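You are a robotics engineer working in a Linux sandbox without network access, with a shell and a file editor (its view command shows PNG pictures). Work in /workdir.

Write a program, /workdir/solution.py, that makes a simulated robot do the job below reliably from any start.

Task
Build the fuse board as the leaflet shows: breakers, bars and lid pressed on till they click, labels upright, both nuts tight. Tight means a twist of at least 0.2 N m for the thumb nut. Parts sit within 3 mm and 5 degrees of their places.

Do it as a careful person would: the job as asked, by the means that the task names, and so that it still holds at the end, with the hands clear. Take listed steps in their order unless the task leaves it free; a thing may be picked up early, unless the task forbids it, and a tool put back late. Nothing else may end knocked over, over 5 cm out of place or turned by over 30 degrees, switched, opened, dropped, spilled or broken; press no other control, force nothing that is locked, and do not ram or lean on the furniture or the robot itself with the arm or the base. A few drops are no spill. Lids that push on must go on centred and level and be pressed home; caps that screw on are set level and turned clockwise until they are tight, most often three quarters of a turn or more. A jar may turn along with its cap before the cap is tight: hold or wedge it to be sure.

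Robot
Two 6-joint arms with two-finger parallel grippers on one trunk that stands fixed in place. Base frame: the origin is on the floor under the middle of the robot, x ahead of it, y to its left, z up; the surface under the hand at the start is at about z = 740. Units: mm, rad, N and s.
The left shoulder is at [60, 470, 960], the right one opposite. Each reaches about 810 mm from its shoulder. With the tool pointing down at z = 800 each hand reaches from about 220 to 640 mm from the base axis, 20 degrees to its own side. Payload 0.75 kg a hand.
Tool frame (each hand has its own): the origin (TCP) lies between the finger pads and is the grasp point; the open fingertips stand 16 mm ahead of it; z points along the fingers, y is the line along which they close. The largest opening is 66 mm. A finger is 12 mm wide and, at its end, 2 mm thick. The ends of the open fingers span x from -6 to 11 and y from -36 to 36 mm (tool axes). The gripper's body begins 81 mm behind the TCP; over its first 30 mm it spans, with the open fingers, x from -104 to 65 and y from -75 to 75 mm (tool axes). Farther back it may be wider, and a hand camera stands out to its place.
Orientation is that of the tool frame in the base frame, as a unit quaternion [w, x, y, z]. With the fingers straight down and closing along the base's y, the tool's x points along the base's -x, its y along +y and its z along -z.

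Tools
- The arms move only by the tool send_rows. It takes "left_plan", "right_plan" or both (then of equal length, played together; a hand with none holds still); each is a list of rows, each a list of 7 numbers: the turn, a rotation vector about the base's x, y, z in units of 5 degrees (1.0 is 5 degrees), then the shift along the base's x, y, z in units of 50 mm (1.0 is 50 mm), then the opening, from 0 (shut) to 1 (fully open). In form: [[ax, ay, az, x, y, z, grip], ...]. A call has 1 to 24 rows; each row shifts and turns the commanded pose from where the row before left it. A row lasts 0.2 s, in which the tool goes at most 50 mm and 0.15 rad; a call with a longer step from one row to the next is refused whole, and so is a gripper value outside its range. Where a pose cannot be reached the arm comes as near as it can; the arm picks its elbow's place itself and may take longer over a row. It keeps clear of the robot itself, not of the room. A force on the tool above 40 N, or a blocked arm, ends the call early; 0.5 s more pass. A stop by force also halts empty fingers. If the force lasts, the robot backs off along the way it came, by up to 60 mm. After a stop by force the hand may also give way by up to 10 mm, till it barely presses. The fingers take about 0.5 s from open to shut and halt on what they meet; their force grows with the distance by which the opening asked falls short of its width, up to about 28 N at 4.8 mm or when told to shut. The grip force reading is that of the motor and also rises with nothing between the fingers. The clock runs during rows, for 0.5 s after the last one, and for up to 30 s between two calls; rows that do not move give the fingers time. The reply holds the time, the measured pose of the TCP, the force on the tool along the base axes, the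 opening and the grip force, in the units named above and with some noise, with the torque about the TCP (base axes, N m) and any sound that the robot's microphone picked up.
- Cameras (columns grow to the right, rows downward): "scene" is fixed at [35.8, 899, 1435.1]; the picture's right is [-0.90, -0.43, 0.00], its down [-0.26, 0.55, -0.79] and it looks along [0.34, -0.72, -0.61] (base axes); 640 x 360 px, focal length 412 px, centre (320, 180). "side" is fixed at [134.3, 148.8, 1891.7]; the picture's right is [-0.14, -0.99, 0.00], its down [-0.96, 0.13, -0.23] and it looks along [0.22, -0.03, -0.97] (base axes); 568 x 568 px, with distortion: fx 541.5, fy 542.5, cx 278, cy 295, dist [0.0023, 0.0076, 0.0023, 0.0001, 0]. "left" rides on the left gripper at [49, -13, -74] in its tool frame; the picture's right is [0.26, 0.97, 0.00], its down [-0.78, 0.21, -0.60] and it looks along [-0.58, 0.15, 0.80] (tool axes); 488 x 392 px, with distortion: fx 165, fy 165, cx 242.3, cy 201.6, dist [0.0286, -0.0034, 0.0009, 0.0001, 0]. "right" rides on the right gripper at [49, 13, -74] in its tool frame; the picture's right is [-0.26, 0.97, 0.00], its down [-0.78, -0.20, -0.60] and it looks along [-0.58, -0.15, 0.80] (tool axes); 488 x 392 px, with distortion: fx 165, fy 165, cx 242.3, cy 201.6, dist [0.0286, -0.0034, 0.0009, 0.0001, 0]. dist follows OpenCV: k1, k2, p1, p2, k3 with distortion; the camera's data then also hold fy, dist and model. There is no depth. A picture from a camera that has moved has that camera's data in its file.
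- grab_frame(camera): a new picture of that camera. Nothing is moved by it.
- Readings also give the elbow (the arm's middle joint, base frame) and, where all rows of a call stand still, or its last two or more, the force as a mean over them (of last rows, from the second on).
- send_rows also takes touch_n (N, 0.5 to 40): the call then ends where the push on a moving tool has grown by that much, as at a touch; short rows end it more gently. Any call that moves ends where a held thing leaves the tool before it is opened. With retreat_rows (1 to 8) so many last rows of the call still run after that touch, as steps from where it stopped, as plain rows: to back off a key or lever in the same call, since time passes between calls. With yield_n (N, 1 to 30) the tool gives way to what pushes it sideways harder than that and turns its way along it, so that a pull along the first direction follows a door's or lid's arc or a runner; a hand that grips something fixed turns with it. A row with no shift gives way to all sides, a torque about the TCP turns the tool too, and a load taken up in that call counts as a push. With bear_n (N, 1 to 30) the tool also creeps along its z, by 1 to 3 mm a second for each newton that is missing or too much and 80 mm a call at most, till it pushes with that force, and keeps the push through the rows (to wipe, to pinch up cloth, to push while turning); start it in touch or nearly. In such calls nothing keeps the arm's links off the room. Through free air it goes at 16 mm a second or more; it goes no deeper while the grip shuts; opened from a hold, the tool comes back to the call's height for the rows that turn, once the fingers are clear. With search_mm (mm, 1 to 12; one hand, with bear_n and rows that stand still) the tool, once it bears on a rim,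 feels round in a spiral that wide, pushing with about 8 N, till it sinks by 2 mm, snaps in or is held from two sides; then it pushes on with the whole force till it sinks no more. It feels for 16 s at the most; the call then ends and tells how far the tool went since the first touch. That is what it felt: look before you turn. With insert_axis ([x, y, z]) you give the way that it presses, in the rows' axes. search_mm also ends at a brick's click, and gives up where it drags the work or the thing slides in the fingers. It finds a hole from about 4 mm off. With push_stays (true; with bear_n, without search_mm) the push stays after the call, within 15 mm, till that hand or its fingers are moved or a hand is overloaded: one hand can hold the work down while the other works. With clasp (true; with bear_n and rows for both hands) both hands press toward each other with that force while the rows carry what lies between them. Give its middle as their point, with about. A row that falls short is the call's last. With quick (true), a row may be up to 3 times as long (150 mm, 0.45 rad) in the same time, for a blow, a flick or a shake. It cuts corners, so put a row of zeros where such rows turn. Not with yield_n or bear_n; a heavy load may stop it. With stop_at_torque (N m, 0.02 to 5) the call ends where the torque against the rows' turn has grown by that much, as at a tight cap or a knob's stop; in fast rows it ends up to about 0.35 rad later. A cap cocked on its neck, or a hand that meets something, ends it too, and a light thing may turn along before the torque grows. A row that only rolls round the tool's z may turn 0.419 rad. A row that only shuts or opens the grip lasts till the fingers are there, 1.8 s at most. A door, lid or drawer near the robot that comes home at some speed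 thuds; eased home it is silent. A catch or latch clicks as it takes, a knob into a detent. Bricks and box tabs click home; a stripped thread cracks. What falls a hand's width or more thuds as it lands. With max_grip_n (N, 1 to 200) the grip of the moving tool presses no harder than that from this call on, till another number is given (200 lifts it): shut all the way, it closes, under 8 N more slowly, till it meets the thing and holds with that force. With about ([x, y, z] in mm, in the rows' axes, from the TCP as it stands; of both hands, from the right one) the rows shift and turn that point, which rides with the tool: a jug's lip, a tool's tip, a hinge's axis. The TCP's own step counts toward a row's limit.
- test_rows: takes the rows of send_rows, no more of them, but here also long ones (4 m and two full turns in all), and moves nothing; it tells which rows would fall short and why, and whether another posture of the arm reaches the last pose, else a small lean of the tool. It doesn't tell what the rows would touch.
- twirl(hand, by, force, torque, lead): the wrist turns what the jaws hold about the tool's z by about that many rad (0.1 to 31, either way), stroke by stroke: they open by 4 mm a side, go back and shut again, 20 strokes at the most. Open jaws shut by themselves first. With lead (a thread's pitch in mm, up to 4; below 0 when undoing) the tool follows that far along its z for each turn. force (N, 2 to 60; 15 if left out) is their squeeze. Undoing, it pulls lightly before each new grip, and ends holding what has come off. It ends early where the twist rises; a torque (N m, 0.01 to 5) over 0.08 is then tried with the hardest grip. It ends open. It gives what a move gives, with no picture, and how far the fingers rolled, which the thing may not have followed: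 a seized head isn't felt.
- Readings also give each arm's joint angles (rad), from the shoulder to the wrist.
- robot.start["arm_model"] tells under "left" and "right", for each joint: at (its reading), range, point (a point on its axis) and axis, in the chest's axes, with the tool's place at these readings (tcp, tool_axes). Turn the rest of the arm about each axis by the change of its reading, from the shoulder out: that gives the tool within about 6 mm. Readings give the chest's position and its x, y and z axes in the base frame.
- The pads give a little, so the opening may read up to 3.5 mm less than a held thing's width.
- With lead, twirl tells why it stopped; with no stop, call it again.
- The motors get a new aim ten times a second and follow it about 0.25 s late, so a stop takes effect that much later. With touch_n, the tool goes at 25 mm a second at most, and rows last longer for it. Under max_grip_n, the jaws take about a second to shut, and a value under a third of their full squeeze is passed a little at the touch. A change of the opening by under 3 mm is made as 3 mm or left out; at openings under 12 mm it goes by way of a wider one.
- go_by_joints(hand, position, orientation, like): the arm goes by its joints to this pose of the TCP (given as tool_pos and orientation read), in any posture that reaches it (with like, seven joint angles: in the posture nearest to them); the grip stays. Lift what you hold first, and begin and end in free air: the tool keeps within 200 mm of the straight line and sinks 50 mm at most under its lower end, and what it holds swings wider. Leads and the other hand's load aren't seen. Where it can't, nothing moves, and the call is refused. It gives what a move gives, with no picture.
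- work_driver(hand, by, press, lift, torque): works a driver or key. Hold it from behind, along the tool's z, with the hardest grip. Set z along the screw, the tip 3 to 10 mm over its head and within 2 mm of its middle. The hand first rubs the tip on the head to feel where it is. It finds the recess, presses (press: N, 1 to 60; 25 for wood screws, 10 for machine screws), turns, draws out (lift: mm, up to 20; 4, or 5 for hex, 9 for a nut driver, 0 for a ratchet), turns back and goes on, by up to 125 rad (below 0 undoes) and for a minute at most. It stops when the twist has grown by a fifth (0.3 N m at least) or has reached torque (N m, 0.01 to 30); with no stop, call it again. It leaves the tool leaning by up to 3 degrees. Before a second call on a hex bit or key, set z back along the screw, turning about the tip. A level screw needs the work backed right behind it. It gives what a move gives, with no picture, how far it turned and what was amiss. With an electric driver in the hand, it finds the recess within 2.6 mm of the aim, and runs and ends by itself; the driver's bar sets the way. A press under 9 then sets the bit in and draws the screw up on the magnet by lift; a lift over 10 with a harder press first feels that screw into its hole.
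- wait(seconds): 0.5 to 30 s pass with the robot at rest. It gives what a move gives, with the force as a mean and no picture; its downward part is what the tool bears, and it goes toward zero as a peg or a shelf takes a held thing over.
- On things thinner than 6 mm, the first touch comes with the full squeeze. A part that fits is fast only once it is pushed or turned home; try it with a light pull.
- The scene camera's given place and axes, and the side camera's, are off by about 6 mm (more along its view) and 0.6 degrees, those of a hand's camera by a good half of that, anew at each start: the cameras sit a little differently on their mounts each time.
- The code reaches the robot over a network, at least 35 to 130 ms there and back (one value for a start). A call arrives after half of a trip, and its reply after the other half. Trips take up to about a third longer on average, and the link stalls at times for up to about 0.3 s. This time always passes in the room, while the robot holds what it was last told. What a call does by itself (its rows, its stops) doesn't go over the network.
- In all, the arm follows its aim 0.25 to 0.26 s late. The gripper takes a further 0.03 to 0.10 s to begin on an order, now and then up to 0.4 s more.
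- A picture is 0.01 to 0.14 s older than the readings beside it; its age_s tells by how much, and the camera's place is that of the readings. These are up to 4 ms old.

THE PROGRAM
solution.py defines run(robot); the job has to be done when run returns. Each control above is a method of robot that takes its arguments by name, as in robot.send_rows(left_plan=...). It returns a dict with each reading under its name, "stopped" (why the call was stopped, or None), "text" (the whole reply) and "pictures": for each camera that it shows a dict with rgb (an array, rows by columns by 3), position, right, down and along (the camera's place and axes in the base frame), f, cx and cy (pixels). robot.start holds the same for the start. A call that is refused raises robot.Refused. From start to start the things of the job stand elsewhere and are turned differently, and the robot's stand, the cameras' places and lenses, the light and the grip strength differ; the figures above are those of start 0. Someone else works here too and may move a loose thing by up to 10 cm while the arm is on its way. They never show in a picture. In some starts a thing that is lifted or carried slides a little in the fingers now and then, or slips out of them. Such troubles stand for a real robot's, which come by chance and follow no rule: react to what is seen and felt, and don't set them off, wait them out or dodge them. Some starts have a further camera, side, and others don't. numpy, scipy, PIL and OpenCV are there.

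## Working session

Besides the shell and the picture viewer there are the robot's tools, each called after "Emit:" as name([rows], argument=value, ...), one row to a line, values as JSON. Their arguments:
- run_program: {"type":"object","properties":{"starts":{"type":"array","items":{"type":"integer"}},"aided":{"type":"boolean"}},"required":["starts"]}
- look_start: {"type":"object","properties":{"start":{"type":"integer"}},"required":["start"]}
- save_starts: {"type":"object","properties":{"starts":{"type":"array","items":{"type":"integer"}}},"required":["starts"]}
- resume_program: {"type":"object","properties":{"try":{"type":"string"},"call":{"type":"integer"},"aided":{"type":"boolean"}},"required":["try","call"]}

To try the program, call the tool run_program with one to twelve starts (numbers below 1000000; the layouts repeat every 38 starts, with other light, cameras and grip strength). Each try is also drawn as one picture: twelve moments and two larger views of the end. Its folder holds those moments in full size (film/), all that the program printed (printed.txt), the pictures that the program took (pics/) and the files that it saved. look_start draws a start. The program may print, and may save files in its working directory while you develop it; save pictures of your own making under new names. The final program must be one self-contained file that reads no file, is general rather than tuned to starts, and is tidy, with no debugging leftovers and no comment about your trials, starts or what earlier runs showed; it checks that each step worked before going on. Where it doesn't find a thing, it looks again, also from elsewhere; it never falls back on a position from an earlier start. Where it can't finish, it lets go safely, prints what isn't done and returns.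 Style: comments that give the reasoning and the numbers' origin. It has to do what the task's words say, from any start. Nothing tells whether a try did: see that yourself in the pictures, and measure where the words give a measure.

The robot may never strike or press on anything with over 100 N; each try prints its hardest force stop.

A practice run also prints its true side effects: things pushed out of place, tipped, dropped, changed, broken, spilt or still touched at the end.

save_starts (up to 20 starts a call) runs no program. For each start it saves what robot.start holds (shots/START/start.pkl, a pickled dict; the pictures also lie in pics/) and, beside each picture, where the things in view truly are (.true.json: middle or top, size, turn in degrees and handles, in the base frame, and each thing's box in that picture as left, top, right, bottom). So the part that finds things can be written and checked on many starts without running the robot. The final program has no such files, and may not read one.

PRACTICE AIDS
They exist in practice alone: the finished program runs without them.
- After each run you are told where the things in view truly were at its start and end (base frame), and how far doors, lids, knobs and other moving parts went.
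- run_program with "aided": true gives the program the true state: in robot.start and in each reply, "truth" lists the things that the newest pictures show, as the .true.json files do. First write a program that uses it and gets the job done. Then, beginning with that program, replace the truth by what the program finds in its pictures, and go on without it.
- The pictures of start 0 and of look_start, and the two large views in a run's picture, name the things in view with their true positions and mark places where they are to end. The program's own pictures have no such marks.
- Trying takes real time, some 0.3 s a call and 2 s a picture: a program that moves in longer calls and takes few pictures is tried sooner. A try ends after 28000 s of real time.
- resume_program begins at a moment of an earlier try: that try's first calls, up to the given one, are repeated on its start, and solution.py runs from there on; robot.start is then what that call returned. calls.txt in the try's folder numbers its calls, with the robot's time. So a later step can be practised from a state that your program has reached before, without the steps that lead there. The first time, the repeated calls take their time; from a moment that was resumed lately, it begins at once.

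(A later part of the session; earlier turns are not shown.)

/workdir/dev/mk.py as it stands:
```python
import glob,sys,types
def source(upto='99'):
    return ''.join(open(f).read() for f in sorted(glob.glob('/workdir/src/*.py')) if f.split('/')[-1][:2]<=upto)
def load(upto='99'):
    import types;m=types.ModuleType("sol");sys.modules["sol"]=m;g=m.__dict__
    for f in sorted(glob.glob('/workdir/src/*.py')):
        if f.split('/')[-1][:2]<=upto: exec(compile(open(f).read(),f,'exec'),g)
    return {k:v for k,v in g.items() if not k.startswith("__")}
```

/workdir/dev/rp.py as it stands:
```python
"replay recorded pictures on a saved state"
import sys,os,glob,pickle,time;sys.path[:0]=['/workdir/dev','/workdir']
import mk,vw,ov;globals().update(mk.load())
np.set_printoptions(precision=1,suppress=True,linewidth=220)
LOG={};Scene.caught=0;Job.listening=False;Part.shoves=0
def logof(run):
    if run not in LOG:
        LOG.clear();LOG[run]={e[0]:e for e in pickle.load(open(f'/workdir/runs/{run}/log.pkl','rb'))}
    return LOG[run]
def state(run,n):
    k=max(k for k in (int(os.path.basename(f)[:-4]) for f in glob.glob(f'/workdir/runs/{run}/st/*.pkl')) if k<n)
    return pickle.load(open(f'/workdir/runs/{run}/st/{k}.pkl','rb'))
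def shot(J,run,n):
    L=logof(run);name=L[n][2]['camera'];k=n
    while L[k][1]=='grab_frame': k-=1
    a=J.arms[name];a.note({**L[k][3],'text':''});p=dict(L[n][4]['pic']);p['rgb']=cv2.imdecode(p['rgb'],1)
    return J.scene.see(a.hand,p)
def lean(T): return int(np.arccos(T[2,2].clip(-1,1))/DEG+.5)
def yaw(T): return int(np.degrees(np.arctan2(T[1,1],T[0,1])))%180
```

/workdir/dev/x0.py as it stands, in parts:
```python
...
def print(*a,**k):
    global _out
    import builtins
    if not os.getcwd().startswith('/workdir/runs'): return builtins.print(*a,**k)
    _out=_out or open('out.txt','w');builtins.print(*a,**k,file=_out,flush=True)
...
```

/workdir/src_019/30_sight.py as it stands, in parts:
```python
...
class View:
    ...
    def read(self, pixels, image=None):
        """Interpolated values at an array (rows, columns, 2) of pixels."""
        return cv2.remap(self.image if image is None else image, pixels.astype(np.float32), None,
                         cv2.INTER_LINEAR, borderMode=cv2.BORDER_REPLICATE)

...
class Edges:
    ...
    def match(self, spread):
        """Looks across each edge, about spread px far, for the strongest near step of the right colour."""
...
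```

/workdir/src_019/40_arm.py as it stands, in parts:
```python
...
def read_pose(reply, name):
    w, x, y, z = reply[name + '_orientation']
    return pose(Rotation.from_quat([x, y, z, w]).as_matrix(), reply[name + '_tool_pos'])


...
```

Emit:
run_program(starts=[304,305,307,309])

```text
start 304: the program ran to its end; ended at 1044 s after 566 calls; force stops 0; side effects: none; picture: runs/020_start304/film.png
truly, at the start (base frame, mm): cable grommet middle [286.0, 189.0, 756.0], turned 162.0 degrees; cable grommet middle [276.0, 282.0, 746.0], turned 77.0 degrees; cable grommet middle [392.0, -84.0, 759.0], turned -167.0 degrees; spacer sleeve middle [301.0, -84.0, 768.0], turned 64.0 degrees; spacer sleeve middle [285.0, -4.0, 760.0], turned 105.0 degrees; front cover middle [607.0, 478.0, 773.0], turned -8.0 degrees; neutral bar middle [333.0, 30.0, 765.0], turned -90.0 degrees; earth bar middle [367.0, -247.0, 755.0], turned 18.0 degrees; main switch middle [611.0, -299.0, 766.0], turned -118.0 degrees; trip switch middle [281.0, 76.0, 763.0], turned 180.0 degrees; orange breaker middle [578.0, -165.0, 786.0], turned -90.0 degrees; blue breaker middle [468.0, -265.0, 786.0], turned -90.0 degrees; blue breaker middle [578.0, -105.0, 786.0], turned -90.0 degrees; green breaker middle [468.0, -220.0, 786.0], turned -90.0 degrees; green breaker middle [468.0, -175.0, 786.0], turned -90.0 degrees; blanking module middle [460.0, -88.0, 757.0], turned 96.0 degrees
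truly, at the end (base frame, mm): cable grommet middle [288.0, 189.0, 755.0], turned 164.0 degrees; cable grommet middle [276.0, 282.0, 746.0], turned 77.0 degrees; cable grommet middle [399.0, -83.0, 759.0], turned -167.0 degrees; spacer sleeve middle [308.0, -83.0, 768.0], turned 64.0 degrees; spacer sleeve middle [285.0, -4.0, 760.0], turned 105.0 degrees; front cover middle [538.0, 102.0, 806.0], turned -90.0 degrees; neutral bar middle [339.0, 31.0, 765.0], turned -90.0 degrees; earth bar middle [374.0, -246.0, 755.0], turned 19.0 degrees; main switch middle [618.0, -297.0, 766.0], turned -120.0 degrees; trip switch middle [279.0, 76.0, 761.0], turned -180.0 degrees; orange breaker middle [537.0, 112.0, 795.0], turned -88.0 degrees; blue breaker middle [475.0, -264.0, 786.0], turned -90.0 degrees; blue breaker middle [584.0, -103.0, 786.0], turned -90.0 degrees; green breaker middle [475.0, -219.0, 786.0], turned -90.0 degrees; green breaker middle [475.0, -174.0, 786.0], turned -90.0 degrees; blanking module middle [537.0, 22.0, 794.0], turned 90.0 degrees
56 The orange has clicked in.
58 ROW start orange mid 0.5 top 0.6 roll -0.3 popped 0
72 ROW shoved 3 orange mid 1.5 top 1.7 roll -0.6 popped 0
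86 ROW shoved 3 orange mid 2.8 top 3.5 roll -1.8 popped 0
100 ROW back orange mid 1.9 top 3.0 roll -2.8 popped 0
114 ROW shoved -3 orange mid 0.6 top 1.0 roll -1.2 popped 0
128 ROW shoved -3 orange mid -0.8 top -1.2 roll 1.0 popped 0
142 ROW back orange mid -0.5 top -1.4 roll 2.5 popped 0
185 The blank has clicked in.
187 ROW start blank mid 3.9 top 4.5 roll -1.4 popped 0
201 ROW shoved 3 blank mid 2.3 top 2.1 roll 0.3 popped 1
214 ROW back blank mid 0.9 top 0.2 roll 1.6 popped 0
230 The cover is seen in its seat.
232 ROW start orange mid -1.1 top -1.8 roll 1.8 popped 0
240 shove the fingers missed their hold
242 ROW shoved 3 orange mid -0.8 top -1.7 roll 2.5 popped 0
256 ROW shoved 3 orange mid 1.9 top 1.7 roll 0.5 popped 0
270 ROW back orange mid 0.2 top 0.3 roll -0.2 popped 0
356 TORQUE lean 0 level 0.25 True Mz -0.01 > -0.11 free 0.07
365 TORQUE lean 0 level 0.35 False Mz 0.03 > 0.39 free 0.07
372 TORQUE lean 0 level 0.32 False Mz 0.01 > 0.38 free 0.07
374 The nut is down after 6.3 turns, twisted by 0.33 N m.
377 nut: the nut is not where it was
413 nut: the fingers have lost the nut
462 nut: the fingers have lost the nut
522 TORQUE lean 28 level 0.25 True Mz -0.09 > -0.18 free 0.18
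532 TORQUE lean 28 level 0.35 True Mz -0.15 > -0.03 free 0.18
542 TORQUE lean 28 level 0.40 True Mz -0.05 > -0.04 free 0.18
544 The nut is down after 6.2 turns, twisted by 0.24 N m.
564 The lid has clicked in.
566 The fuse board is built.
566 end t 1044 wall 1737 wait 1660 pics 83

start 305: the program ran to its end; ended at 925 s after 511 calls; force stops 0; side effects: none; picture: runs/020_start305/film.png
truly, at the start (base frame, mm): cable grommet middle [304.0, 300.0, 759.0], turned 26.0 degrees; cable grommet middle [421.0, -84.0, 759.0], turned -93.0 degrees; cable grommet middle [368.0, 38.0, 759.0], turned 36.0 degrees; spacer sleeve middle [650.0, -200.0, 760.0], turned -110.0 degrees; spacer sleeve middle [317.0, -126.0, 768.0], turned 155.0 degrees; front cover middle [530.0, 415.0, 773.0], turned -90.0 degrees; neutral bar middle [379.0, 117.0, 755.0], turned 13.0 degrees; earth bar middle [305.0, -6.0, 755.0], turned -4.0 degrees; main switch middle [644.0, -313.0, 764.0], turned -85.0 degrees; trip switch middle [307.0, -217.0, 766.0], turned -106.0 degrees; orange breaker middle [578.0, -165.0, 786.0], turned -90.0 degrees; blue breaker middle [468.0, -265.0, 786.0], turned -90.0 degrees; blue breaker middle [578.0, -105.0, 786.0], turned -90.0 degrees; green breaker middle [468.0, -220.0, 786.0], turned -90.0 degrees; green breaker middle [468.0, -175.0, 786.0], turned -90.0 degrees; blanking module middle [344.0, -298.0, 757.0], turned -93.0 degrees
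truly, at the end (base frame, mm): cable grommet middle [304.0, 301.0, 759.0], turned 25.0 degrees; cable grommet middle [421.0, -83.0, 759.0], turned -93.0 degrees; cable grommet middle [368.0, 39.0, 759.0], turned 36.0 degrees; spacer sleeve middle [650.0, -200.0, 760.0], turned -110.0 degrees; spacer sleeve middle [317.0, -125.0, 768.0], turned 155.0 degrees; front cover middle [529.0, 102.0, 801.0], turned 90.0 degrees; neutral bar middle [379.0, 118.0, 755.0], turned 12.0 degrees; earth bar middle [305.0, -5.0, 755.0], turned -4.0 degrees; main switch middle [643.0, -314.0, 764.0], turned -84.0 degrees; trip switch middle [307.0, -216.0, 766.0], turned -104.0 degrees; orange breaker middle [530.0, 119.0, 792.0], turned -89.0 degrees; blue breaker middle [468.0, -264.0, 786.0], turned -90.0 degrees; blue breaker middle [578.0, -104.0, 786.0], turned -90.0 degrees; green breaker middle [468.0, -219.0, 786.0], turned -90.0 degrees; green breaker middle [468.0, -174.0, 786.0], turned -90.0 degrees; blanking module middle [530.0, 22.0, 786.0], turned -91.0 degrees
57 The orange has clicked in.
59 ROW start orange mid -0.4 top -0.4 roll -0.0 popped 0
73 ROW shoved 3 orange mid 0.0 top 0.6 roll -1.3 popped 0
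88 ROW shoved 3 orange mid 2.7 top 4.2 roll -3.7 popped 0
102 ROW back orange mid 2.9 top 4.7 roll -4.6 popped 0
116 ROW shoved -3 orange mid 2.7 top 4.4 roll -4.5 popped 0
131 ROW shoved -3 orange mid 1.6 top 2.9 roll -3.4 popped 0
146 ROW back orange mid 1.9 top 3.1 roll -3.0 popped 0
170 The blank has clicked in.
173 ROW start blank mid -0.1 top -0.2 roll 0.3 popped 0
187 ROW shoved 3 blank mid 1.5 top 1.9 roll -0.9 popped 0
201 ROW shoved 3 blank mid 3.4 top 4.5 roll -2.3 popped 0
216 ROW back blank mid 3.2 top 4.2 roll -2.3 popped 0
234 The cover is seen in its seat.
236 ROW start orange mid 1.6 top 2.6 roll -2.6 popped 0
250 ROW shoved 3 orange mid 3.3 top 5.3 roll -5.0 popped 0
264 ROW shoved 3 orange mid 8.5 top 12.2 roll -9.7 popped 0
278 ROW back orange mid 8.8 top 13.7 roll -12.5 popped 0
351 TORQUE lean 0 level 0.25 True Mz -0.01 > -0.20 free 0.06
360 TORQUE lean 0 level 0.35 False Mz 0.07 > 0.46 free 0.06
367 TORQUE lean 0 level 0.32 False Mz 0.10 > 0.44 free 0.06
369 The nut is down after 6.3 turns, twisted by 0.30 N m.
474 TORQUE lean 37 level 0.25 False Mz -0.05 > 0.42 free 0.25
481 TORQUE lean 37 level 0.18 True Mz -0.02 > -0.21 free 0.25
490 TORQUE lean 37 level 0.23 False Mz 0.30 > 0.58 free 0.25
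492 The nut is down after 6.4 turns, twisted by 0.34 N m.
510 The lid has clicked in.
511 The fuse board is built.
511 end t 925 wall 1556 wait 1494 pics 72

start 307: the program ran to its end; ended at 846 s after 476 calls; force stops 0; side effects: none; picture: runs/020_start307/film.png
truly, at the start (base frame, mm): cable grommet middle [379.0, -4.0, 759.0], turned -125.0 degrees; cable grommet middle [367.0, 223.0, 759.0], turned 108.0 degrees; cable grommet middle [316.0, -45.0, 759.0], turned 3.0 degrees; spacer sleeve middle [380.0, -204.0, 768.0], turned 125.0 degrees; spacer sleeve middle [394.0, -330.0, 748.0], turned 179.0 degrees; front cover middle [530.0, 415.0, 773.0], turned -90.0 degrees; neutral bar middle [283.0, 126.0, 750.0], turned -94.0 degrees; earth bar middle [558.0, -214.0, 755.0], turned 92.0 degrees; main switch middle [611.0, -249.0, 766.0], turned -126.0 degrees; trip switch middle [468.0, -115.0, 786.0], turned -90.0 degrees; orange breaker middle [578.0, -165.0, 786.0], turned -90.0 degrees; blue breaker middle [468.0, -265.0, 786.0], turned -90.0 degrees; blue breaker middle [578.0, -105.0, 786.0], turned -90.0 degrees; green breaker middle [468.0, -220.0, 786.0], turned -90.0 degrees; green breaker middle [468.0, -175.0, 786.0], turned -90.0 degrees; blanking module middle [343.0, -294.0, 757.0], turned -131.0 degrees
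truly, at the end (base frame, mm): cable grommet middle [380.0, -4.0, 759.0], turned -125.0 degrees; cable grommet middle [368.0, 223.0, 759.0], turned 108.0 degrees; cable grommet middle [317.0, -45.0, 759.0], turned 3.0 degrees; spacer sleeve middle [381.0, -204.0, 768.0], turned 125.0 degrees; spacer sleeve middle [394.0, -330.0, 748.0], turned 179.0 degrees; front cover middle [529.0, 101.0, 801.0], turned 90.0 degrees; neutral bar middle [282.0, 127.0, 750.0], turned -92.0 degrees; earth bar middle [559.0, -213.0, 755.0], turned 92.0 degrees; main switch middle [612.0, -249.0, 766.0], turned -126.0 degrees; trip switch middle [469.0, -115.0, 786.0], turned -90.0 degrees; orange breaker middle [530.0, 110.0, 791.0], turned -90.0 degrees; blue breaker middle [469.0, -265.0, 786.0], turned -90.0 degrees; blue breaker middle [579.0, -104.0, 786.0], turned -90.0 degrees; green breaker middle [469.0, -220.0, 786.0], turned -90.0 degrees; green breaker middle [469.0, -175.0, 786.0], turned -90.0 degrees; blanking module middle [530.0, 21.0, 787.0], turned 91.0 degrees
57 The orange has clicked in.
59 ROW start orange mid -0.2 top -0.4 roll 0.5 popped 0
73 ROW shoved 3 orange mid 0.5 top 0.8 roll -0.9 popped 0
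87 ROW shoved 3 orange mid 2.0 top 2.8 roll -2.0 popped 0
102 ROW back orange mid 1.0 top 1.9 roll -2.3 popped 0
116 ROW shoved -3 orange mid 0.4 top 1.1 roll -2.0 popped 0
130 ROW shoved -3 orange mid -0.4 top -0.0 roll -1.1 popped 0
145 ROW back orange mid 0.2 top 0.3 roll -0.3 popped 0
194 The blank has clicked in.
196 ROW start blank mid 5.4 top 7.0 roll -3.6 popped 0
211 ROW shoved 3 blank mid 2.8 top 3.0 roll -0.4 popped 1
225 ROW back blank mid 1.2 top 0.4 roll 1.8 popped 0
248 The cover is seen in its seat.
250 ROW start orange mid -0.2 top -0.1 roll -0.2 popped 0
250 shove no hand reaches the orange
252 ROW shoved 3 orange mid 0.0 top 0.1 roll -0.2 popped 0
252 shove no hand reaches the orange
254 ROW shoved 3 orange mid 0.1 top 0.2 roll -0.2 popped 0
254 exp no hand reaches the orange
325 TORQUE lean 0 level 0.25 True Mz 0.00 > -0.23 free 0.08
334 TORQUE lean 0 level 0.35 False Mz -0.03 > 0.14 free 0.08
341 TORQUE lean 0 level 0.32 False Mz -0.02 > 0.12 free 0.08
343 The nut is down after 6.3 turns, twisted by 0.35 N m.
439 TORQUE lean 30 level 0.25 False Mz 0.01 > 0.04 free 0.17
446 TORQUE lean 30 level 0.18 False Mz 0.02 > 0.15 free 0.17
453 TORQUE lean 30 level 0.15 True Mz -0.13 > -0.15 free 0.17
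455 The nut is down after 6.3 turns, twisted by 0.28 N m.
475 The lid has clicked in.
476 The fuse board is built.
476 end t 846 wall 1429 wait 1366 pics 71

start 309: the program ran to its end; ended at 847 s after 472 calls; force stops 0; side effects: none; picture: runs/020_start309/film.png
truly, at the start (base frame, mm): cable grommet middle [317.0, 239.0, 759.0], turned -11.0 degrees; cable grommet middle [314.0, 296.0, 759.0], turned 82.0 degrees; cable grommet middle [408.0, -34.0, 759.0], turned -52.0 degrees; spacer sleeve middle [305.0, -327.0, 748.0], turned 2.0 degrees; spacer sleeve middle [329.0, -62.0, 768.0], turned -116.0 degrees; front cover middle [502.0, 442.0, 773.0], turned 87.0 degrees; neutral bar middle [320.0, -138.0, 755.0], turned -39.0 degrees; earth bar middle [291.0, -21.0, 753.0], turned -11.0 degrees; main switch middle [602.0, -278.0, 766.0], turned 5.0 degrees; trip switch middle [468.0, -115.0, 786.0], turned -90.0 degrees; orange breaker middle [578.0, -165.0, 786.0], turned -90.0 degrees; blue breaker middle [468.0, -265.0, 786.0], turned -90.0 degrees; blue breaker middle [578.0, -105.0, 786.0], turned -90.0 degrees; green breaker middle [468.0, -220.0, 786.0], turned -90.0 degrees; green breaker middle [468.0, -175.0, 786.0], turned -90.0 degrees; blanking module middle [366.0, -318.0, 755.0], turned -90.0 degrees
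truly, at the end (base frame, mm): cable grommet middle [315.0, 239.0, 759.0], turned -11.0 degrees; cable grommet middle [312.0, 296.0, 759.0], turned 82.0 degrees; cable grommet middle [405.0, -34.0, 759.0], turned -53.0 degrees; spacer sleeve middle [305.0, -327.0, 748.0], turned 2.0 degrees; spacer sleeve middle [327.0, -62.0, 768.0], turned -116.0 degrees; front cover middle [527.0, 99.0, 801.0], turned -90.0 degrees; neutral bar middle [318.0, -138.0, 755.0], turned -39.0 degrees; earth bar middle [286.0, -21.0, 753.0], turned -10.0 degrees; main switch middle [599.0, -278.0, 766.0], turned 5.0 degrees; trip switch middle [465.0, -115.0, 786.0], turned -90.0 degrees; orange breaker middle [527.0, 109.0, 790.0], turned -89.0 degrees; blue breaker middle [465.0, -265.0, 786.0], turned -90.0 degrees; blue breaker middle [575.0, -106.0, 786.0], turned -90.0 degrees; green breaker middle [465.0, -220.0, 786.0], turned -90.0 degrees; green breaker middle [465.0, -175.0, 786.0], turned -90.0 degrees; blanking module middle [527.0, 21.0, 786.0], turned -90.0 degrees
54 The orange has clicked in.
56 ROW start orange mid 0.1 top -0.1 roll 0.4 popped 0
70 ROW shoved 3 orange mid 1.1 top 1.6 roll -1.3 popped 0
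84 ROW shoved 3 orange mid 2.6 top 3.6 roll -2.6 popped 0
99 ROW back orange mid 2.1 top 3.0 roll -2.4 popped 0
114 ROW shoved -3 orange mid 0.6 top 1.3 roll -2.0 popped 0
129 ROW shoved -3 orange mid -0.2 top -0.2 roll 0.1 popped 0
144 ROW back orange mid 0.5 top 0.3 roll 0.5 popped 0
166 The blank has clicked in.
168 ROW start blank mid -0.8 top -0.8 roll 0.1 popped 0
184 ROW shoved 3 blank mid 2.7 top 3.2 roll -1.1 popped 0
198 ROW shoved 3 blank mid 2.7 top 3.7 roll -2.2 popped 0
213 ROW back blank mid 2.4 top 3.8 roll -3.1 popped 0
238 The cover is seen in its seat.
240 ROW start orange mid 0.8 top 0.6 roll 0.6 popped 0
240 shove no hand reaches the orange
242 ROW shoved 3 orange mid 0.8 top 0.5 roll 0.7 popped 0
242 shove no hand reaches the orange
244 ROW shoved 3 orange mid 0.5 top 0.4 roll 0.4 popped 0
244 exp no hand reaches the orange
316 TORQUE lean 0 level 0.25 False Mz 0.07 > 0.35 free 0.06
323 TORQUE lean 0 level 0.18 True Mz -0.01 > -0.17 free 0.06
332 TORQUE lean 0 level 0.23 True Mz -0.11 > -0.23 free 0.06
334 The nut is down after 6.3 turns, twisted by 0.32 N m.
436 TORQUE lean 30 level 0.25 False Mz 0.17 > 0.17 free 0.14
443 TORQUE lean 30 level 0.18 False Mz 0.16 > 0.34 free 0.14
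450 TORQUE lean 30 level 0.15 False Mz 0.16 > 0.20 free 0.14
452 The nut is down after 6.3 turns, twisted by 0.39 N m.
471 The lid has clicked in.
472 The fuse board is built.
472 end t 847 wall 1422 wait 1363 pics 69
```

```bash
cd /workdir; cat > /tmp/t10.py <<'E'
import sys;sys.path[:0]=['/workdir/dev']
from rp import *
import re
np.set_printoptions(precision=2)
for run in sys.argv[1:]:
    L=logof(run);out=open(f'/workdir/runs/{run}/out.txt').read()
    seq=[];cur=None
    for l in out.split('\n'):
        if '== nut' in l: cur=[];seq.append(cur)
        m=re.match(r' *(\d+) +twist ([\d.]+) .* (\d+) deg lean (\d+)',l)
        if m:
            n=int(m[1]);e=L[n];name=e[4]['arm'];r=e[3];T=read_pose(r,name);M=np.array(r[name+'_wrist_torque'])
            cur.append((n,float(m[2]),int(m[3]),int(m[4]),M@T[:3,2]/T[2,2],M[2],e[2].get('stop_at_torque')))
    for c in seq:
        if not c: continue
        a=np.array([x[4] for x in c]);free=np.median([x[4] for x in c if x[1]<5.8])
        print(run[4:],'lean',c[-1][3],'free %.2f sd %.2f'%(free,np.std([x[4] for x in c if x[1]<5.8])),' '.join('%.2f:%.2f%s'%(x[1],x[4]-free,'*'*bool(x[6])) for x in c if x[1]>5.85))
E
./py /tmp/t10.py $(ls runs | grep "^0\(18\|19\|20\)_") 2>&1 | cut -c1-260
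```

```text
start200 lean 1 free 0.08 sd 0.04 5.90:0.01 5.97:0.00 6.04:0.02 6.11:0.16 6.18:0.20
start200 lean 30 free -0.08 sd 0.07 5.92:-0.03 6.00:0.18 6.08:0.21 6.17:0.14 6.25:0.24 6.33:0.07 6.42:0.14 6.50:0.29
start201 lean 1 free 0.06 sd 0.02 5.90:-0.02 5.97:0.01 6.04:0.17 6.11:0.31
start201 lean 1 free 0.05 sd 0.02 5.90:0.01 5.97:0.03 6.04:0.06 6.11:0.23 6.18:0.06 6.25:0.04 6.32:0.12 6.39:0.16 6.46:0.12 6.53:0.14 6.60:0.16 6.67:0.18
start202 lean 0 free 0.06 sd 0.03 5.90:-0.03 5.97:0.09 6.04:0.29 6.11:0.09
start202 lean 22 free -0.01 sd 0.04 5.92:-0.01 6.00:0.28 6.08:0.18
start203 lean 1 free 0.02 sd 0.03 5.90:-0.09 5.97:0.04 6.04:0.30 6.11:0.20
start203 lean 30 free -0.02 sd 0.06 5.89:-0.07 5.97:0.14 6.04:0.29 6.12:0.20
start204 lean 0 free 0.05 sd 0.02 5.90:-0.02 5.97:0.01 6.04:0.04 6.11:0.36 6.18:0.36
start204 lean 30 free -0.03 sd 0.04 5.92:-0.09 5.99:0.20 6.06:0.36 6.13:0.23
start207 lean 0 free 0.04 sd 0.03 5.90:0.03 5.97:0.16 6.04:0.33
start207 lean 30 free -0.05 sd 0.09 5.92:-0.01 5.99:0.01 6.06:0.30 6.13:0.21 6.21:0.17 6.28:0.15 6.35:0.31 6.42:0.11 6.50:0.18 6.57:0.27 6.64:0.19 6.72:0.13 6.79:0.21 6.86:0.06 6.94:0.16 7.01:0.22 7.08:0.16 7.17:0.22 7.24:0.08 7.24:0.07 7.32:0.20 7.39:0.20 7.4
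start208 lean 0 free 0.04 sd 0.02 5.90:0.03 5.97:0.09 6.04:0.20 6.11:0.28 6.18:0.23
start208 lean 30 free -0.01 sd 0.06 5.89:-0.07 5.97:0.20 6.04:0.31 6.12:0.24 6.21:0.24
start209 lean 1 free 0.04 sd 0.03 5.90:0.03 5.97:0.09 6.04:0.28 6.11:0.27 6.18:0.16
start209 lean 29 free -0.06 sd 0.05 5.90:-0.02 5.99:0.31 6.07:0.16 6.17:0.03 6.25:0.12 6.33:0.15 6.43:0.08 6.51:0.06 6.60:0.08 6.69:0.09 6.78:0.04 6.86:0.08 6.96:0.03 7.04:0.06 7.12:0.14 7.22:0.09 7.31:0.21 7.39:0.10 7.49:0.14 7.57:0.16
start210 lean 0 free 0.04 sd 0.04 5.90:-0.03 5.97:0.06 6.04:0.28 6.11:0.34 6.18:-0.01 6.25:0.08
start210 lean 30 free -0.03 sd 0.07 5.92:-0.02 6.00:0.33 6.07:0.28 6.15:0.31
start211 lean 0 free 0.07 sd 0.03 5.90:-0.01 5.97:0.11 6.04:0.31 6.11:0.16 6.18:0.15
start211 lean 30 free -0.05 sd 0.09 5.90:0.26 5.97:0.12 6.04:0.20 6.11:0.38 6.18:0.21 6.25:0.35
start212 lean 0 free 0.05 sd 0.03 5.90:0.01 5.97:-0.02 6.04:0.36 6.11:0.23 6.18:-0.00 6.25:0.13
start212 lean 30 free -0.02 sd 0.05 5.89:0.00 5.97:0.29 6.04:0.24 6.12:0.19 6.21:0.24
start213 lean 0 free 0.04 sd 0.03 5.90:-0.04 5.97:0.03 6.04:0.34 6.11:-0.00 6.18:0.09 6.25:0.24
start213 lean 30 free 0.01 sd 0.04 5.89:-0.10 5.97:0.21 6.04:0.25 6.12:0.20 6.21:0.21 6.29:0.15 6.37:0.13 6.44:0.17
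start214 lean 0 free 0.05 sd 0.03 5.90:-0.02 5.97:0.05 6.04:0.14 6.11:0.42 6.18:0.35
start215 lean 1 free 0.04 sd 0.02 5.90:0.00 5.97:0.10 6.04:0.42 6.11:0.07 6.18:0.12 6.25:0.04 6.32:0.13
start215 lean 30 free -0.03 sd 0.08 5.89:0.04 5.97:0.20 6.04:0.28 6.12:0.25 6.21:0.28
start304 lean 0 free 0.05 sd 0.03 5.90:0.03 5.97:0.03 6.04:0.16 6.11:0.34 6.18:0.35 6.25:0.34* 6.25:0.35*
start304 lean 36 free 0.01 sd 0.08 5.92:0.02 6.00:-0.08 6.08:-0.13 6.17:-0.05
start305 lean 1 free 0.06 sd 0.03 5.90:-0.01 5.97:0.02 6.04:0.18 6.11:0.21 6.18:0.29 6.25:0.41* 6.25:0.39*
start305 lean 37 free 0.03 sd 0.06 5.89:-0.21 5.97:0.09 6.04:0.15 6.12:0.00 6.21:0.08 6.28:0.24 6.35:0.17 6.43:0.33* 6.43:0.38*
start307 lean 0 free 0.06 sd 0.02 5.90:0.02 5.97:0.04 6.04:0.35 6.11:0.05 6.18:0.13 6.25:0.30 6.32:0.06* 6.32:0.04*
start307 lean 30 free -0.03 sd 0.06 5.89:-0.07 5.97:0.11 6.04:0.31 6.11:0.14 6.19:0.11 6.28:0.19 6.35:0.11* 6.35:0.14*
start309 lean 0 free 0.06 sd 0.03 5.90:0.01 5.97:0.08 6.04:0.26 6.11:0.32 6.18:0.22 6.25:0.29*
start309 lean 30 free -0.02 sd 0.04 5.89:-0.03 5.97:-0.03 6.04:0.32 6.11:0.37 6.19:0.38 6.28:0.20* 6.28:0.27* 6.28:0.22*
```

```bash
cd /workdir; awk '$1>=340 && $1<=470' runs/020_start304/out.txt | grep -v "  take\|hold " | cut -c1-200
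```

```text
 340     twist 5.97 F [-3.7  2.5  9. ] 25 deg lean 0 err [ 0.9 -0.9  3. ] Mz 0.09 signs 0 24.9
 341     twist 6.04 F [ 9.5 -5.9 13.3] 25 deg lean 0 err [ 0.6 -0.9  1.9] Mz 0.19 signs 0 24.1
 344     twist 6.11 F [19.3 -7.2 -7.9] 25 deg lean 0 err [-0.4  2.7 -5.2] Mz 0.37 signs 1 24.5
 347     twist 6.18 F [-6.6  1.3  6. ] 25 deg lean 1 err [ 0.3 -2.1  3.3] Mz 0.40 signs 3 24.3
 349     line err [-0.7  0.9 -0.7] 
 351    look l fixed 0.59 hand [-0.5  1.2 -0.2] nut 76/88 moved [ 0.2 -0.  -0.1][ 0.   0.  -0.1] 
 352     line err [0.3 0.1 0.5] 
 353     line err [-1.6  1.1 -2.4] 
 354     line err [-1.5  0.9 -2.4] 
 356    >> ['stopped in row 4 (left hand): the torque grew by the amount asked; the commanded pose is now the measured one']
 356 !! TORQUE lean 0 level 0.25 True Mz -0.01 > -0.11 free 0.07
 358     line err [-0.7  0.9 -4. ] 
 359     line err [-0.6  0.4  1.2] 
 360     sync l [ 0.5 -1.   1.1]
 362     line err [-0.7 -0.8  0.5] 
 363     line err [0.  0.7 0.1] 
 365     twist 6.25 F [ 5.1 -2.1  3. ] 25 deg lean 0 err [-0.5  0.6 -1.1] Mz 0.39 signs -1 24.3
 365 !! TORQUE lean 0 level 0.35 False Mz 0.03 > 0.39 free 0.07
 367     line err [-1.7  1.   1.4] 
 369     line err [-0.5 -0.3  0.6] 
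 370     line err [-0.5  0.1  0.3] 
 372     twist 6.25 F [-4.4  2.2  4.9] 25 deg lean 0 err [-0.7  0.5 -0.7] Mz 0.38 signs -1 24.3
 372 !! TORQUE lean 0 level 0.32 False Mz 0.01 > 0.38 free 0.07
 374     line err [-0.8  0.1  0.6] 
 374 !! The nut is down after 6.3 turns, twisted by 0.33 N m.
 374 == nut t 624 wall 1013 wait 950 pics 64
 374  pick nut right cost 15 at [ -21.1 -411.9   -0.5] tilt 10 w 25 pad [ 0.  0. 11.] lean 32 > 22 to [  -0.4 -121.7   70.2] True
 377    look r fixed 0.58 hand [-2.4 -0.4  0.1] nut 59/93 moved [ 1.1 -0.4  0.2][0.7 0.1 1.1] 
 377 !! nut: the nut is not where it was
 377   recover
 377  pick nut right cost 11 at [ -20.4 -414.7    2.7] tilt 36 w 25 pad [ 0.  0. 11.] lean 10 > 30 to [  -0.4 -121.8   70.2] True
 379    look r fixed 0.57 hand [0.1 0.8 0.2] nut 64/75 moved [-1.5  1.4 -0.6][9.1 4.5 6.2] 
 380     line err [ 2.8 -0.2  0.8] 
 381     line err [2.5 0.  2.3] 
 382     line err [2.3 0.3 2.1] 
 383     holds 24.3 33.1
 385    look r fixed 0.63 hand [ 1.7 -0.7  0. ] nut 44/73 moved [ 1.7 -1.2  0.2][-0.1 -0.4 -0.1]  part [ 3.6 -2.  33.3][ 0.1 -0.3 -0.1]
 386     line err [ 1.4  0.3 -2.2]  part [ 1.4  0.3 18.5][ 0.4 -0.6  0.1]
 387    look r fixed 0.62 hand [ 0.2 -0.2 -0.1] nut 61/73 moved [ 0.1 -0.6  0.1][-0.2 -0.1  0. ]  part [ 1.4 -0.3 18.5][ 0.2 -0.7  0.1]
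 388     line err [1.3 0.6 3.2]  part [ 1.2  0.7 18.9][ 0.5 -1.   0.4]
 389     line err [0.4 1.2 0.8]  part [ 0.3  1.1 14.4][ 0.5 -1.   0.3]
 390     line err [ 0.7  2.8 11.9]  part [ 0.6  3.  12.6][ 2.  -1.1  0.3]
 391     line err [ 1.7  1.4 -0.4]  part [ 1.8 -0.1 20.2][ 0.2 -0.   0.1]
 392    look r fixed 0.62 hand [ 0.1 -0.3  0. ] nut 67/78 moved [ 0.1 -1.2  0.8][-8.7  0.4 -0.1]  part [ 1.5 -1.3 21. ][-8.5  0.4 -0. ]
 393     line err [ 2.6 -0.5 -1.1]  part [ 2.7 -1.9 14.5][ 0.1 -0.1 -0.1]
 394     line err [ 1.8 -0.3  0.9]  part [ 1.9 -1.8 14.5][ 0.5 -0.4  0. ]
 395     line err [ 3.   2.1 13.9]  part [ 3.2  0.7 14.6][ 1.6 -1.3 -0.2]
 396     line err [ 1.4 -0.8 -3.5]  part [-0.9 -1.8 17.1][ 1.4 -0.8 -0.1]
 397    look r fixed 0.66 hand [0.2 0.2 0.2] nut 53/80 moved [-0.  -0.5  0.5][-0.3  0.4  0.2]  part [-1.2 -2.4 17.6][ 1.1 -0.3  0. ]
 398     line err [-0.1  0.1 -5.2]  part [-2.1 -0.8 10.4][ 1.  -0.4  0.1]
 399     line err [ 0.8 -0.3  6.4]  part [-1.2 -1.2  7. ][ 1.4 -0.5  0.1]
 400     press 5 F [-15.5, -9.8, 9.9] z 88.6  part [-1.1 -1.2  7. ][ 1.5 -0.4  0. ]
 403     line err [ 2.1  1.  -1.3] 
 403   inserted False
 405    look r fixed 0.71 hand [-0.5 -0.  -0.4] nut 59/65 moved [ 0.2  0.8 -0.3][-1.3  0.3 -0.3] 
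 405   lies_in True [-0.7 -0.2  6.7][0.2 0.  0.2]
 405   screw
 407    look r fixed 0.67 hand [ 0.6 -0.5  0. ] nut 80/95 moved [-0.6 -0.3 -0.7][ 0.2 -0.2  0. ] 
 408     line err [ 4.4  2.5 10.9] 
 409     line err [ 4.9  4.5 14.2] 
 410     line err [ 5.2  4.6 14.6] 
 411     twist 0.00 F [-17.4 -19.4  13.7] 115 deg lean 38 err [ 2.4 -0.8 11.7] Mz 0.20 signs 0 0.0
 413     line err [-0.8  3.6 -3.5] 
 413 !! nut: the fingers have lost the nut
 413   recover
 415    look r fixed 0.69 hand [-0.6  0.4  0.2] nut 55/64 moved [-0.3  0.2 -0.3][-0.   0.  -0.1] 
 415   screw
 417    look r fixed 0.68 hand [ 1.  -0.4 -0.2] nut 82/95 moved [-0.5 -0.3  0. ][ 0.  0. -0.] 
 418     line err [ 2.1 -0.6  0.1] 
 419     line err [-0.5  0.5 -2.3] 
 420     line err [ 1.4 -1.1 -4.7] 
 422     twist 0.00 F [17.7 12.5 -1.2] 30 deg lean 37 err [-0.9 -1.7 -4. ] Mz 0.17 signs 1 24.9
 423     twist 0.08 F [10.1  9.3  1.1] 30 deg lean 37 err [-1.4 -1.  -3.7] Mz 0.02 signs 0 24.9
 424     twist 0.17 F [ -8.6 -13.3   2.2] 30 deg lean 36 err [-1.5 -0.5 -4.2] Mz 0.17 signs 0 24.9
 425     twist 0.25 F [-14.5 -19.3   2. ] 25 deg lean 37 err [-0.3 -0.1 -4.3] Mz 0.19 signs 0 24.9
 427     twist 0.32 F [-14.4 -18.3   5.3] 115 deg lean 37 err [ 2.  -1.1  1.4] Mz 0.22 signs 0 24.9
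 429     twist 0.64 F [-10.4 -14.    5.6] 115 deg lean 37 err [ 1.3 -0.6  0.5] Mz 0.16 signs 0 24.9
 431     twist 0.96 F [-12.6 -17.8   4. ] 115 deg lean 37 err [ 1.  -0.3  1.4] Mz 0.21 signs 0 24.9
 433     twist 1.28 F [-12.1 -17.4   4.6] 115 deg lean 37 err [ 1.2 -0.4  1.4] Mz 0.22 signs 0 24.3
 435     twist 1.60 F [-13.7 -18.4   3.3] 115 deg lean 37 err [1.5 0.1 1.1] Mz 0.19 signs 0 24.3
 437     line err [1.8 2.7 1.1] 
 439    look r fixed 0.65 hand [-1.6  0.  -0.5] nut 78/93 moved [1.  0.3 0.3][0.1 0.  0.1] 
 440     line err [ 0.7 -0.7 -1.1] 
 441     line err [ 1.   0.1 -0.7] 
 442     twist 1.92 F [-11.2 -17.3   2.8] 115 deg lean 37 err [ 0.6 -0.5 -1.3] Mz 0.18 signs 0 24.3
 444     twist 2.24 F [-15.2 -18.8   3.8] 115 deg lean 37 err [ 0.6 -0.2  0.5] Mz 0.19 signs 0 24.3
 446     twist 2.56 F [-10.7 -15.5   3.2] 115 deg lean 37 err [ 1.8 -0.4  1.2] Mz 0.17 signs 0 24.3
 448     twist 2.88 F [-11.7 -16.3   2.4] 115 deg lean 37 err [0.4 0.1 1.6] Mz 0.20 signs 0 24.3
 450     twist 3.19 F [-12.2 -19.3   3.5] 115 deg lean 37 err [ 1.9 -0.2  2.2] Mz 0.18 signs 0 24.3
 452     twist 3.51 F [-13.6 -18.3   2.9] 115 deg lean 37 err [1.6 0.  2.7] Mz 0.22 signs 0 24.3
 454     line err [ 0.4  1.8 -1.8] 
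 456    look r fixed 0.65 hand [-1.5 -0.4  0.3] nut 77/93 moved [0.8 0.1 0.2][0.  0.1 0.1] 
 457     line err [5.1 3.  7.2] 
 458     line err [ 4.9  3.1 15.5] 
 459     line err [ 5.2  3.7 15.1] 
 460     twist 3.83 F [-15.  -17.9   9.3] 115 deg lean 38 err [ 2.9 -0.  12.5] Mz 0.14 signs 0 0.0
 462     line err [ -2.    2.  -14.8] 
 462 !! nut: the fingers have lost the nut
 462   recover
 464     register 6 True 0.52 [  3.  -10.7   0. ][-0.   0.   1.1] [0.7 0.  0. ][-0.   0.   0.5]
 464     register 5 False 0.75 [ 0.1 -0.   0. ][-0. -0. -0.] [ 1.2 -4.5  1.7][-2.1  0.2 -0.6]
 464    look r fixed 0.75 hand [ 1.5 -0.8 -4.3] nut 58/66 moved [ 0.3 -1.2  5.4][-2.2  0.1 -0.4] 
 464   screw
 466    look r fixed 0.62 hand [-0.6 -0.6  2.1] nut 38/92 moved [-1.3  0.1  0.9][ 0.2  0.1 -0.2] 
 467     line err [1.1 1.2 0.1] 
 468     line err [0.6 1.1 2.1] 
 469     line err [1.5 1.4 4.4] 
```

View /workdir/runs/020_start304/film.png

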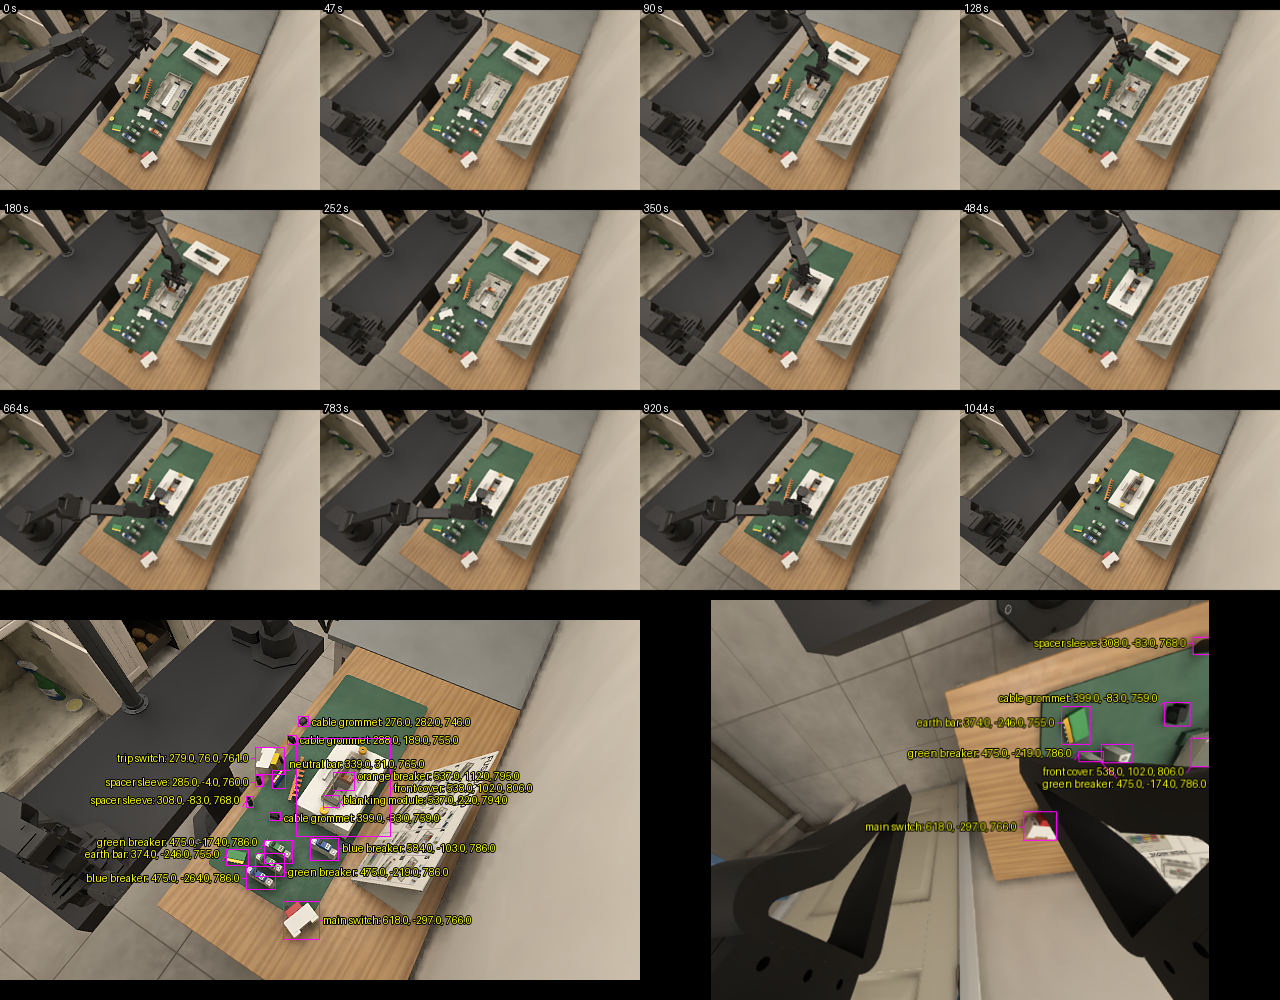

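```bash
cd /workdir; cat > /tmp/t11.py <<'E'
import sys;sys.path[:0]=['/workdir/dev']
from rp import *
np.set_printoptions(precision=3)
L=logof('020_start304')
for n in [406,408,409,410,411,412,413,416,418,419,420,455,457,458,459,460,461,462,463]:
    e=L[n];x=e[4]
    if 'aims' in x: print(n,e[1][:4],'aim',x['aims'][-1],'q-aim',x['q']-x['aims'][-1],'F',e[3]['right_contact_force'],e[3]['right_opening'],e[3]['right_tool_pos'],[t[:60] for t in x['text'] if not t.startswith(('stops','right joints','left joints'))])
E
./py /tmp/t11.py; ./py dev/ovs.py 020_start304 407,456,464,466; sed -n 1,60p src/40_arm.py
```

```text
406 send aim [ 0.557  1.084  0.533  0.675  1.3   -1.273] q-aim [-0.004  0.033 -0.029 -0.003  0.012  0.007] F [-18.9, -10.6, 0.0] 35.9 [540.6, -31.9, 869.2] []
408 send aim [ 0.564  1.049  0.567  0.678  1.267 -1.293] q-aim [-0.006  0.07  -0.069 -0.007  0.034  0.013] F [13.4, 7.8, -0.8] 35.9 [541.1, -28.6, 869.7] []
409 send aim [ 0.565  1.106  0.591  0.688  1.235 -1.316] q-aim [-0.01   0.015 -0.049  0.015  0.02   0.009] F [8.1, 1.9, 13.8] 35.9 [542.0, -26.5, 858.3] []
410 send aim [ 0.567  1.079  0.592  0.681  1.234 -1.317] q-aim [-0.009  0.035 -0.04   0.011  0.012  0.008] F [17.5, 7.9, 7.2] 35.9 [542.3, -26.4, 858.5] []
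411 send aim [ 0.924  1.159  0.488 -0.57   1.309  1.334] q-aim [-0.007 -0.007 -0.007 -0.011  0.011 -0.019] F [-17.4, -19.4, 13.7] 0.0 [532.0, -28.7, 844.5] []
412 send aim [ 0.924  1.159  0.488 -0.57   1.309  1.334] q-aim [-0.006 -0.003 -0.015 -0.015  0.017 -0.016] F [-12.4, -15.0, 13.7] 2.5 [532.3, -28.8, 845.4] []
413 send aim [ 0.923  1.136  0.377 -0.576  1.399  1.256] q-aim [-0.     0.036 -0.027  0.002  0.008 -0.013] F [-8.2, -11.5, 0.9] 35.9 [531.6, -24.5, 871.7] []
416 send aim [ 0.558  1.082  0.541  0.675  1.292 -1.277] q-aim [-0.003  0.03  -0.025 -0.003  0.013  0.001] F [-8.5, -4.6, 1.7] 35.9 [539.6, -31.2, 868.7] []
418 send aim [ 0.565  1.042  0.584  0.679  1.26  -1.293] q-aim [-0.01   0.066 -0.027  0.     0.018 -0.005] F [21.4, 11.7, -2.7] 35.9 [538.1, -31.7, 858.6] []
419 send aim [ 0.567  1.099  0.607  0.684  1.228 -1.311] q-aim [-0.005  0.024 -0.026 -0.009  0.02   0.001] F [-2.0, -2.0, 2.8] 35.9 [535.7, -30.4, 841.2] []
420 send aim [ 0.56   1.056  0.609  0.69   1.226 -1.314] q-aim [-0.001  0.063 -0.012 -0.008  0.007 -0.003] F [1.3, 1.0, -4.4] 35.9 [537.6, -31.9, 838.8] []
455 send aim [ 0.56   1.093  0.536  0.674  1.289 -1.276] q-aim [-0.005  0.032 -0.042 -0.008  0.022  0.008] F [3.9, 2.7, 2.8] 36.5 [541.4, -31.7, 866.3] []
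457 send aim [ 0.563  1.119  0.494  0.679  1.283 -1.286] q-aim [-0.008  0.052 -0.072 -0.011  0.037  0.02 ] F [0.2, -0.8, 3.2] 36.5 [545.7, -27.8, 861.7] []
458 send aim [ 0.563  1.096  0.529  0.687  1.255 -1.308] q-aim [-0.008  0.06  -0.052 -0.005  0.026  0.011] F [-0.2, -0.1, -0.8] 36.5 [545.7, -27.6, 855.1] []
459 send aim [ 0.565  1.139  0.534  0.68   1.253 -1.309] q-aim [-0.01   0.017 -0.052  0.006  0.021  0.015] F [-9.3, -8.0, 11.0] 36.7 [546.0, -27.0, 854.7] []
460 send aim [ 0.92   1.181  0.442 -0.566  1.314  1.314] q-aim [-0.01  -0.002 -0.005 -0.004  0.008 -0.018] F [-15.0, -17.9, 9.3] 0.0 [536.3, -27.5, 840.6] []
461 send aim [ 0.92   1.181  0.442 -0.566  1.314  1.314] q-aim [-0.008 -0.01   0.014 -0.017 -0.001 -0.007] F [1.2, 3.9, 13.6] 2.9 [536.5, -28.3, 841.0] []
462 send aim [ 0.919  1.135  0.377 -0.572  1.379  1.247] q-aim [-0.005  0.051 -0.007  0.011 -0.001 -0.015] F [-6.2, -9.1, -6.1] 2.7 [534.4, -25.9, 856.2] []
463 send aim [0.665 0.734 1.044 0.303 1.038 0.065] q-aim [-0.002  0.052 -0.005 -0.007  0.006  0.001] F [14.2, 13.0, -1.4] 65.7 [502.8, -61.0, 868.8] []
# ---------------------------------------------------------------- the arms

# Links (mm) as robot.start["arm_model"] gives them: the elbow is 300 along and 60 off the upper arm.
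SHOULDER, ELBOW, FOREARM, HAND = np.array([60, 470, 960.]), np.array([60, 0, 300.]), 300, 199.7
TOOL_AXES = np.array([[0, 0, 1.], [0, 1, 0], [-1, 0, 0]])
# The joints' ranges less a margin. The elbow is straight at 0.2 rad and the wrist at 0, where neither steers.
LOWEST = np.array([-1.2, -1.6, 0.42, -2.2, 0.22, -2.95])
HIGHEST = np.array([1.9, 1.19, 2.75, 2.2, 2.1, 2.95])
OPEN = 66
# The middle of what the pads hold, in the tool's frame: near the fingertips, which meet first.
PADS, FINGERTIP = np.array([2, 0, 10.]), np.array([2.6, 0, 15.75])
# Beyond its lasting offset, a joint lies about this far (rad) off its reading: an encoder's step.
WANDER = 0.0015


def spin(axis, angle):
    """Matrices of turns about x, y or z (0, 1, 2)."""
    R = np.zeros(np.shape(angle) + (3, 3))
    a, b = (axis + 1) % 3, (axis + 2) % 3
    R[..., axis, axis] = 1
    R[..., a, a] = R[..., b, b] = np.cos(angle)
    R[..., b, a] = np.sin(angle)
    R[..., a, b] = -R[..., b, a]
    return R


class Tool(Frame):
    """The true pose of a hand. Each joint lies off its reading by a lasting offset and by a smaller part, its
    wander, which changes as the arm moves; the pictures correct both."""

    def __init__(self, side, base):
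        self.side, self.parent = side, base
        self.shoulder = SHOULDER * (1, -side, 1)
        self.q, self.offset, self.wander = np.zeros((3, 6))
        self.known = None, None

    def chain(self, q):
        """The tool's pose in the base frame at joint angles q, the joints' axes and a point on each."""
        s, q = self.side, np.moveaxis(q, -1, 0)
        swivel = spin(2, s * q[0])
        upper = swivel @ spin(1, q[1])
        fore = upper @ spin(1, q[2] - np.pi / 2)
        rolled = fore @ spin(0, s * q[3])
        hand = rolled @ spin(1, q[4])
        elbow = self.shoulder + upper @ ELBOW
        wrist = elbow + fore[..., 0] * FOREARM
        T = pose(hand @ spin(0, s * q[5]) @ TOOL_AXES, wrist + hand[..., 0] * HAND)
        axes = s * swivel[..., 2], swivel[..., 1], swivel[..., 1], s * fore[..., 0], rolled[..., 1], s * hand[..., 0]
        return T, axes, (self.shoulder, self.shoulder, elbow, wrist, wrist, wrist)

    def solve(self, T):
        """Joint angles, elbow up, for poses in the base frame. Out of reach the elbow comes out straight."""
        s, upper = self.side, norm(ELBOW)
        wrist = T[..., :3, 3] - HAND * T[..., :3, 2] - self.shoulder
        far, yaw = norm(wrist, axis=-1), np.arctan2(wrist[..., 1], wrist[..., 0])
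        rise = np.arcsin(wrist[..., 2] / far)
        near_angle = np.arccos(np.clip((upper ** 2 + far ** 2 - FOREARM ** 2) / (2 * upper * far), -1, 1))
        far_angle = np.arccos(np.clip((FOREARM ** 2 + far ** 2 - upper ** 2) / (2 * FOREARM * far), -1, 1))
        lean, pitch = np.pi / 2 - rise - near_angle - np.arctan2(ELBOW[0], ELBOW[2]), far_angle - rise
        M = (spin(2, yaw) @ spin(1, pitch)).swapaxes(-1, -2) @ T[..., :3, :3] @ TOOL_AXES.T
```

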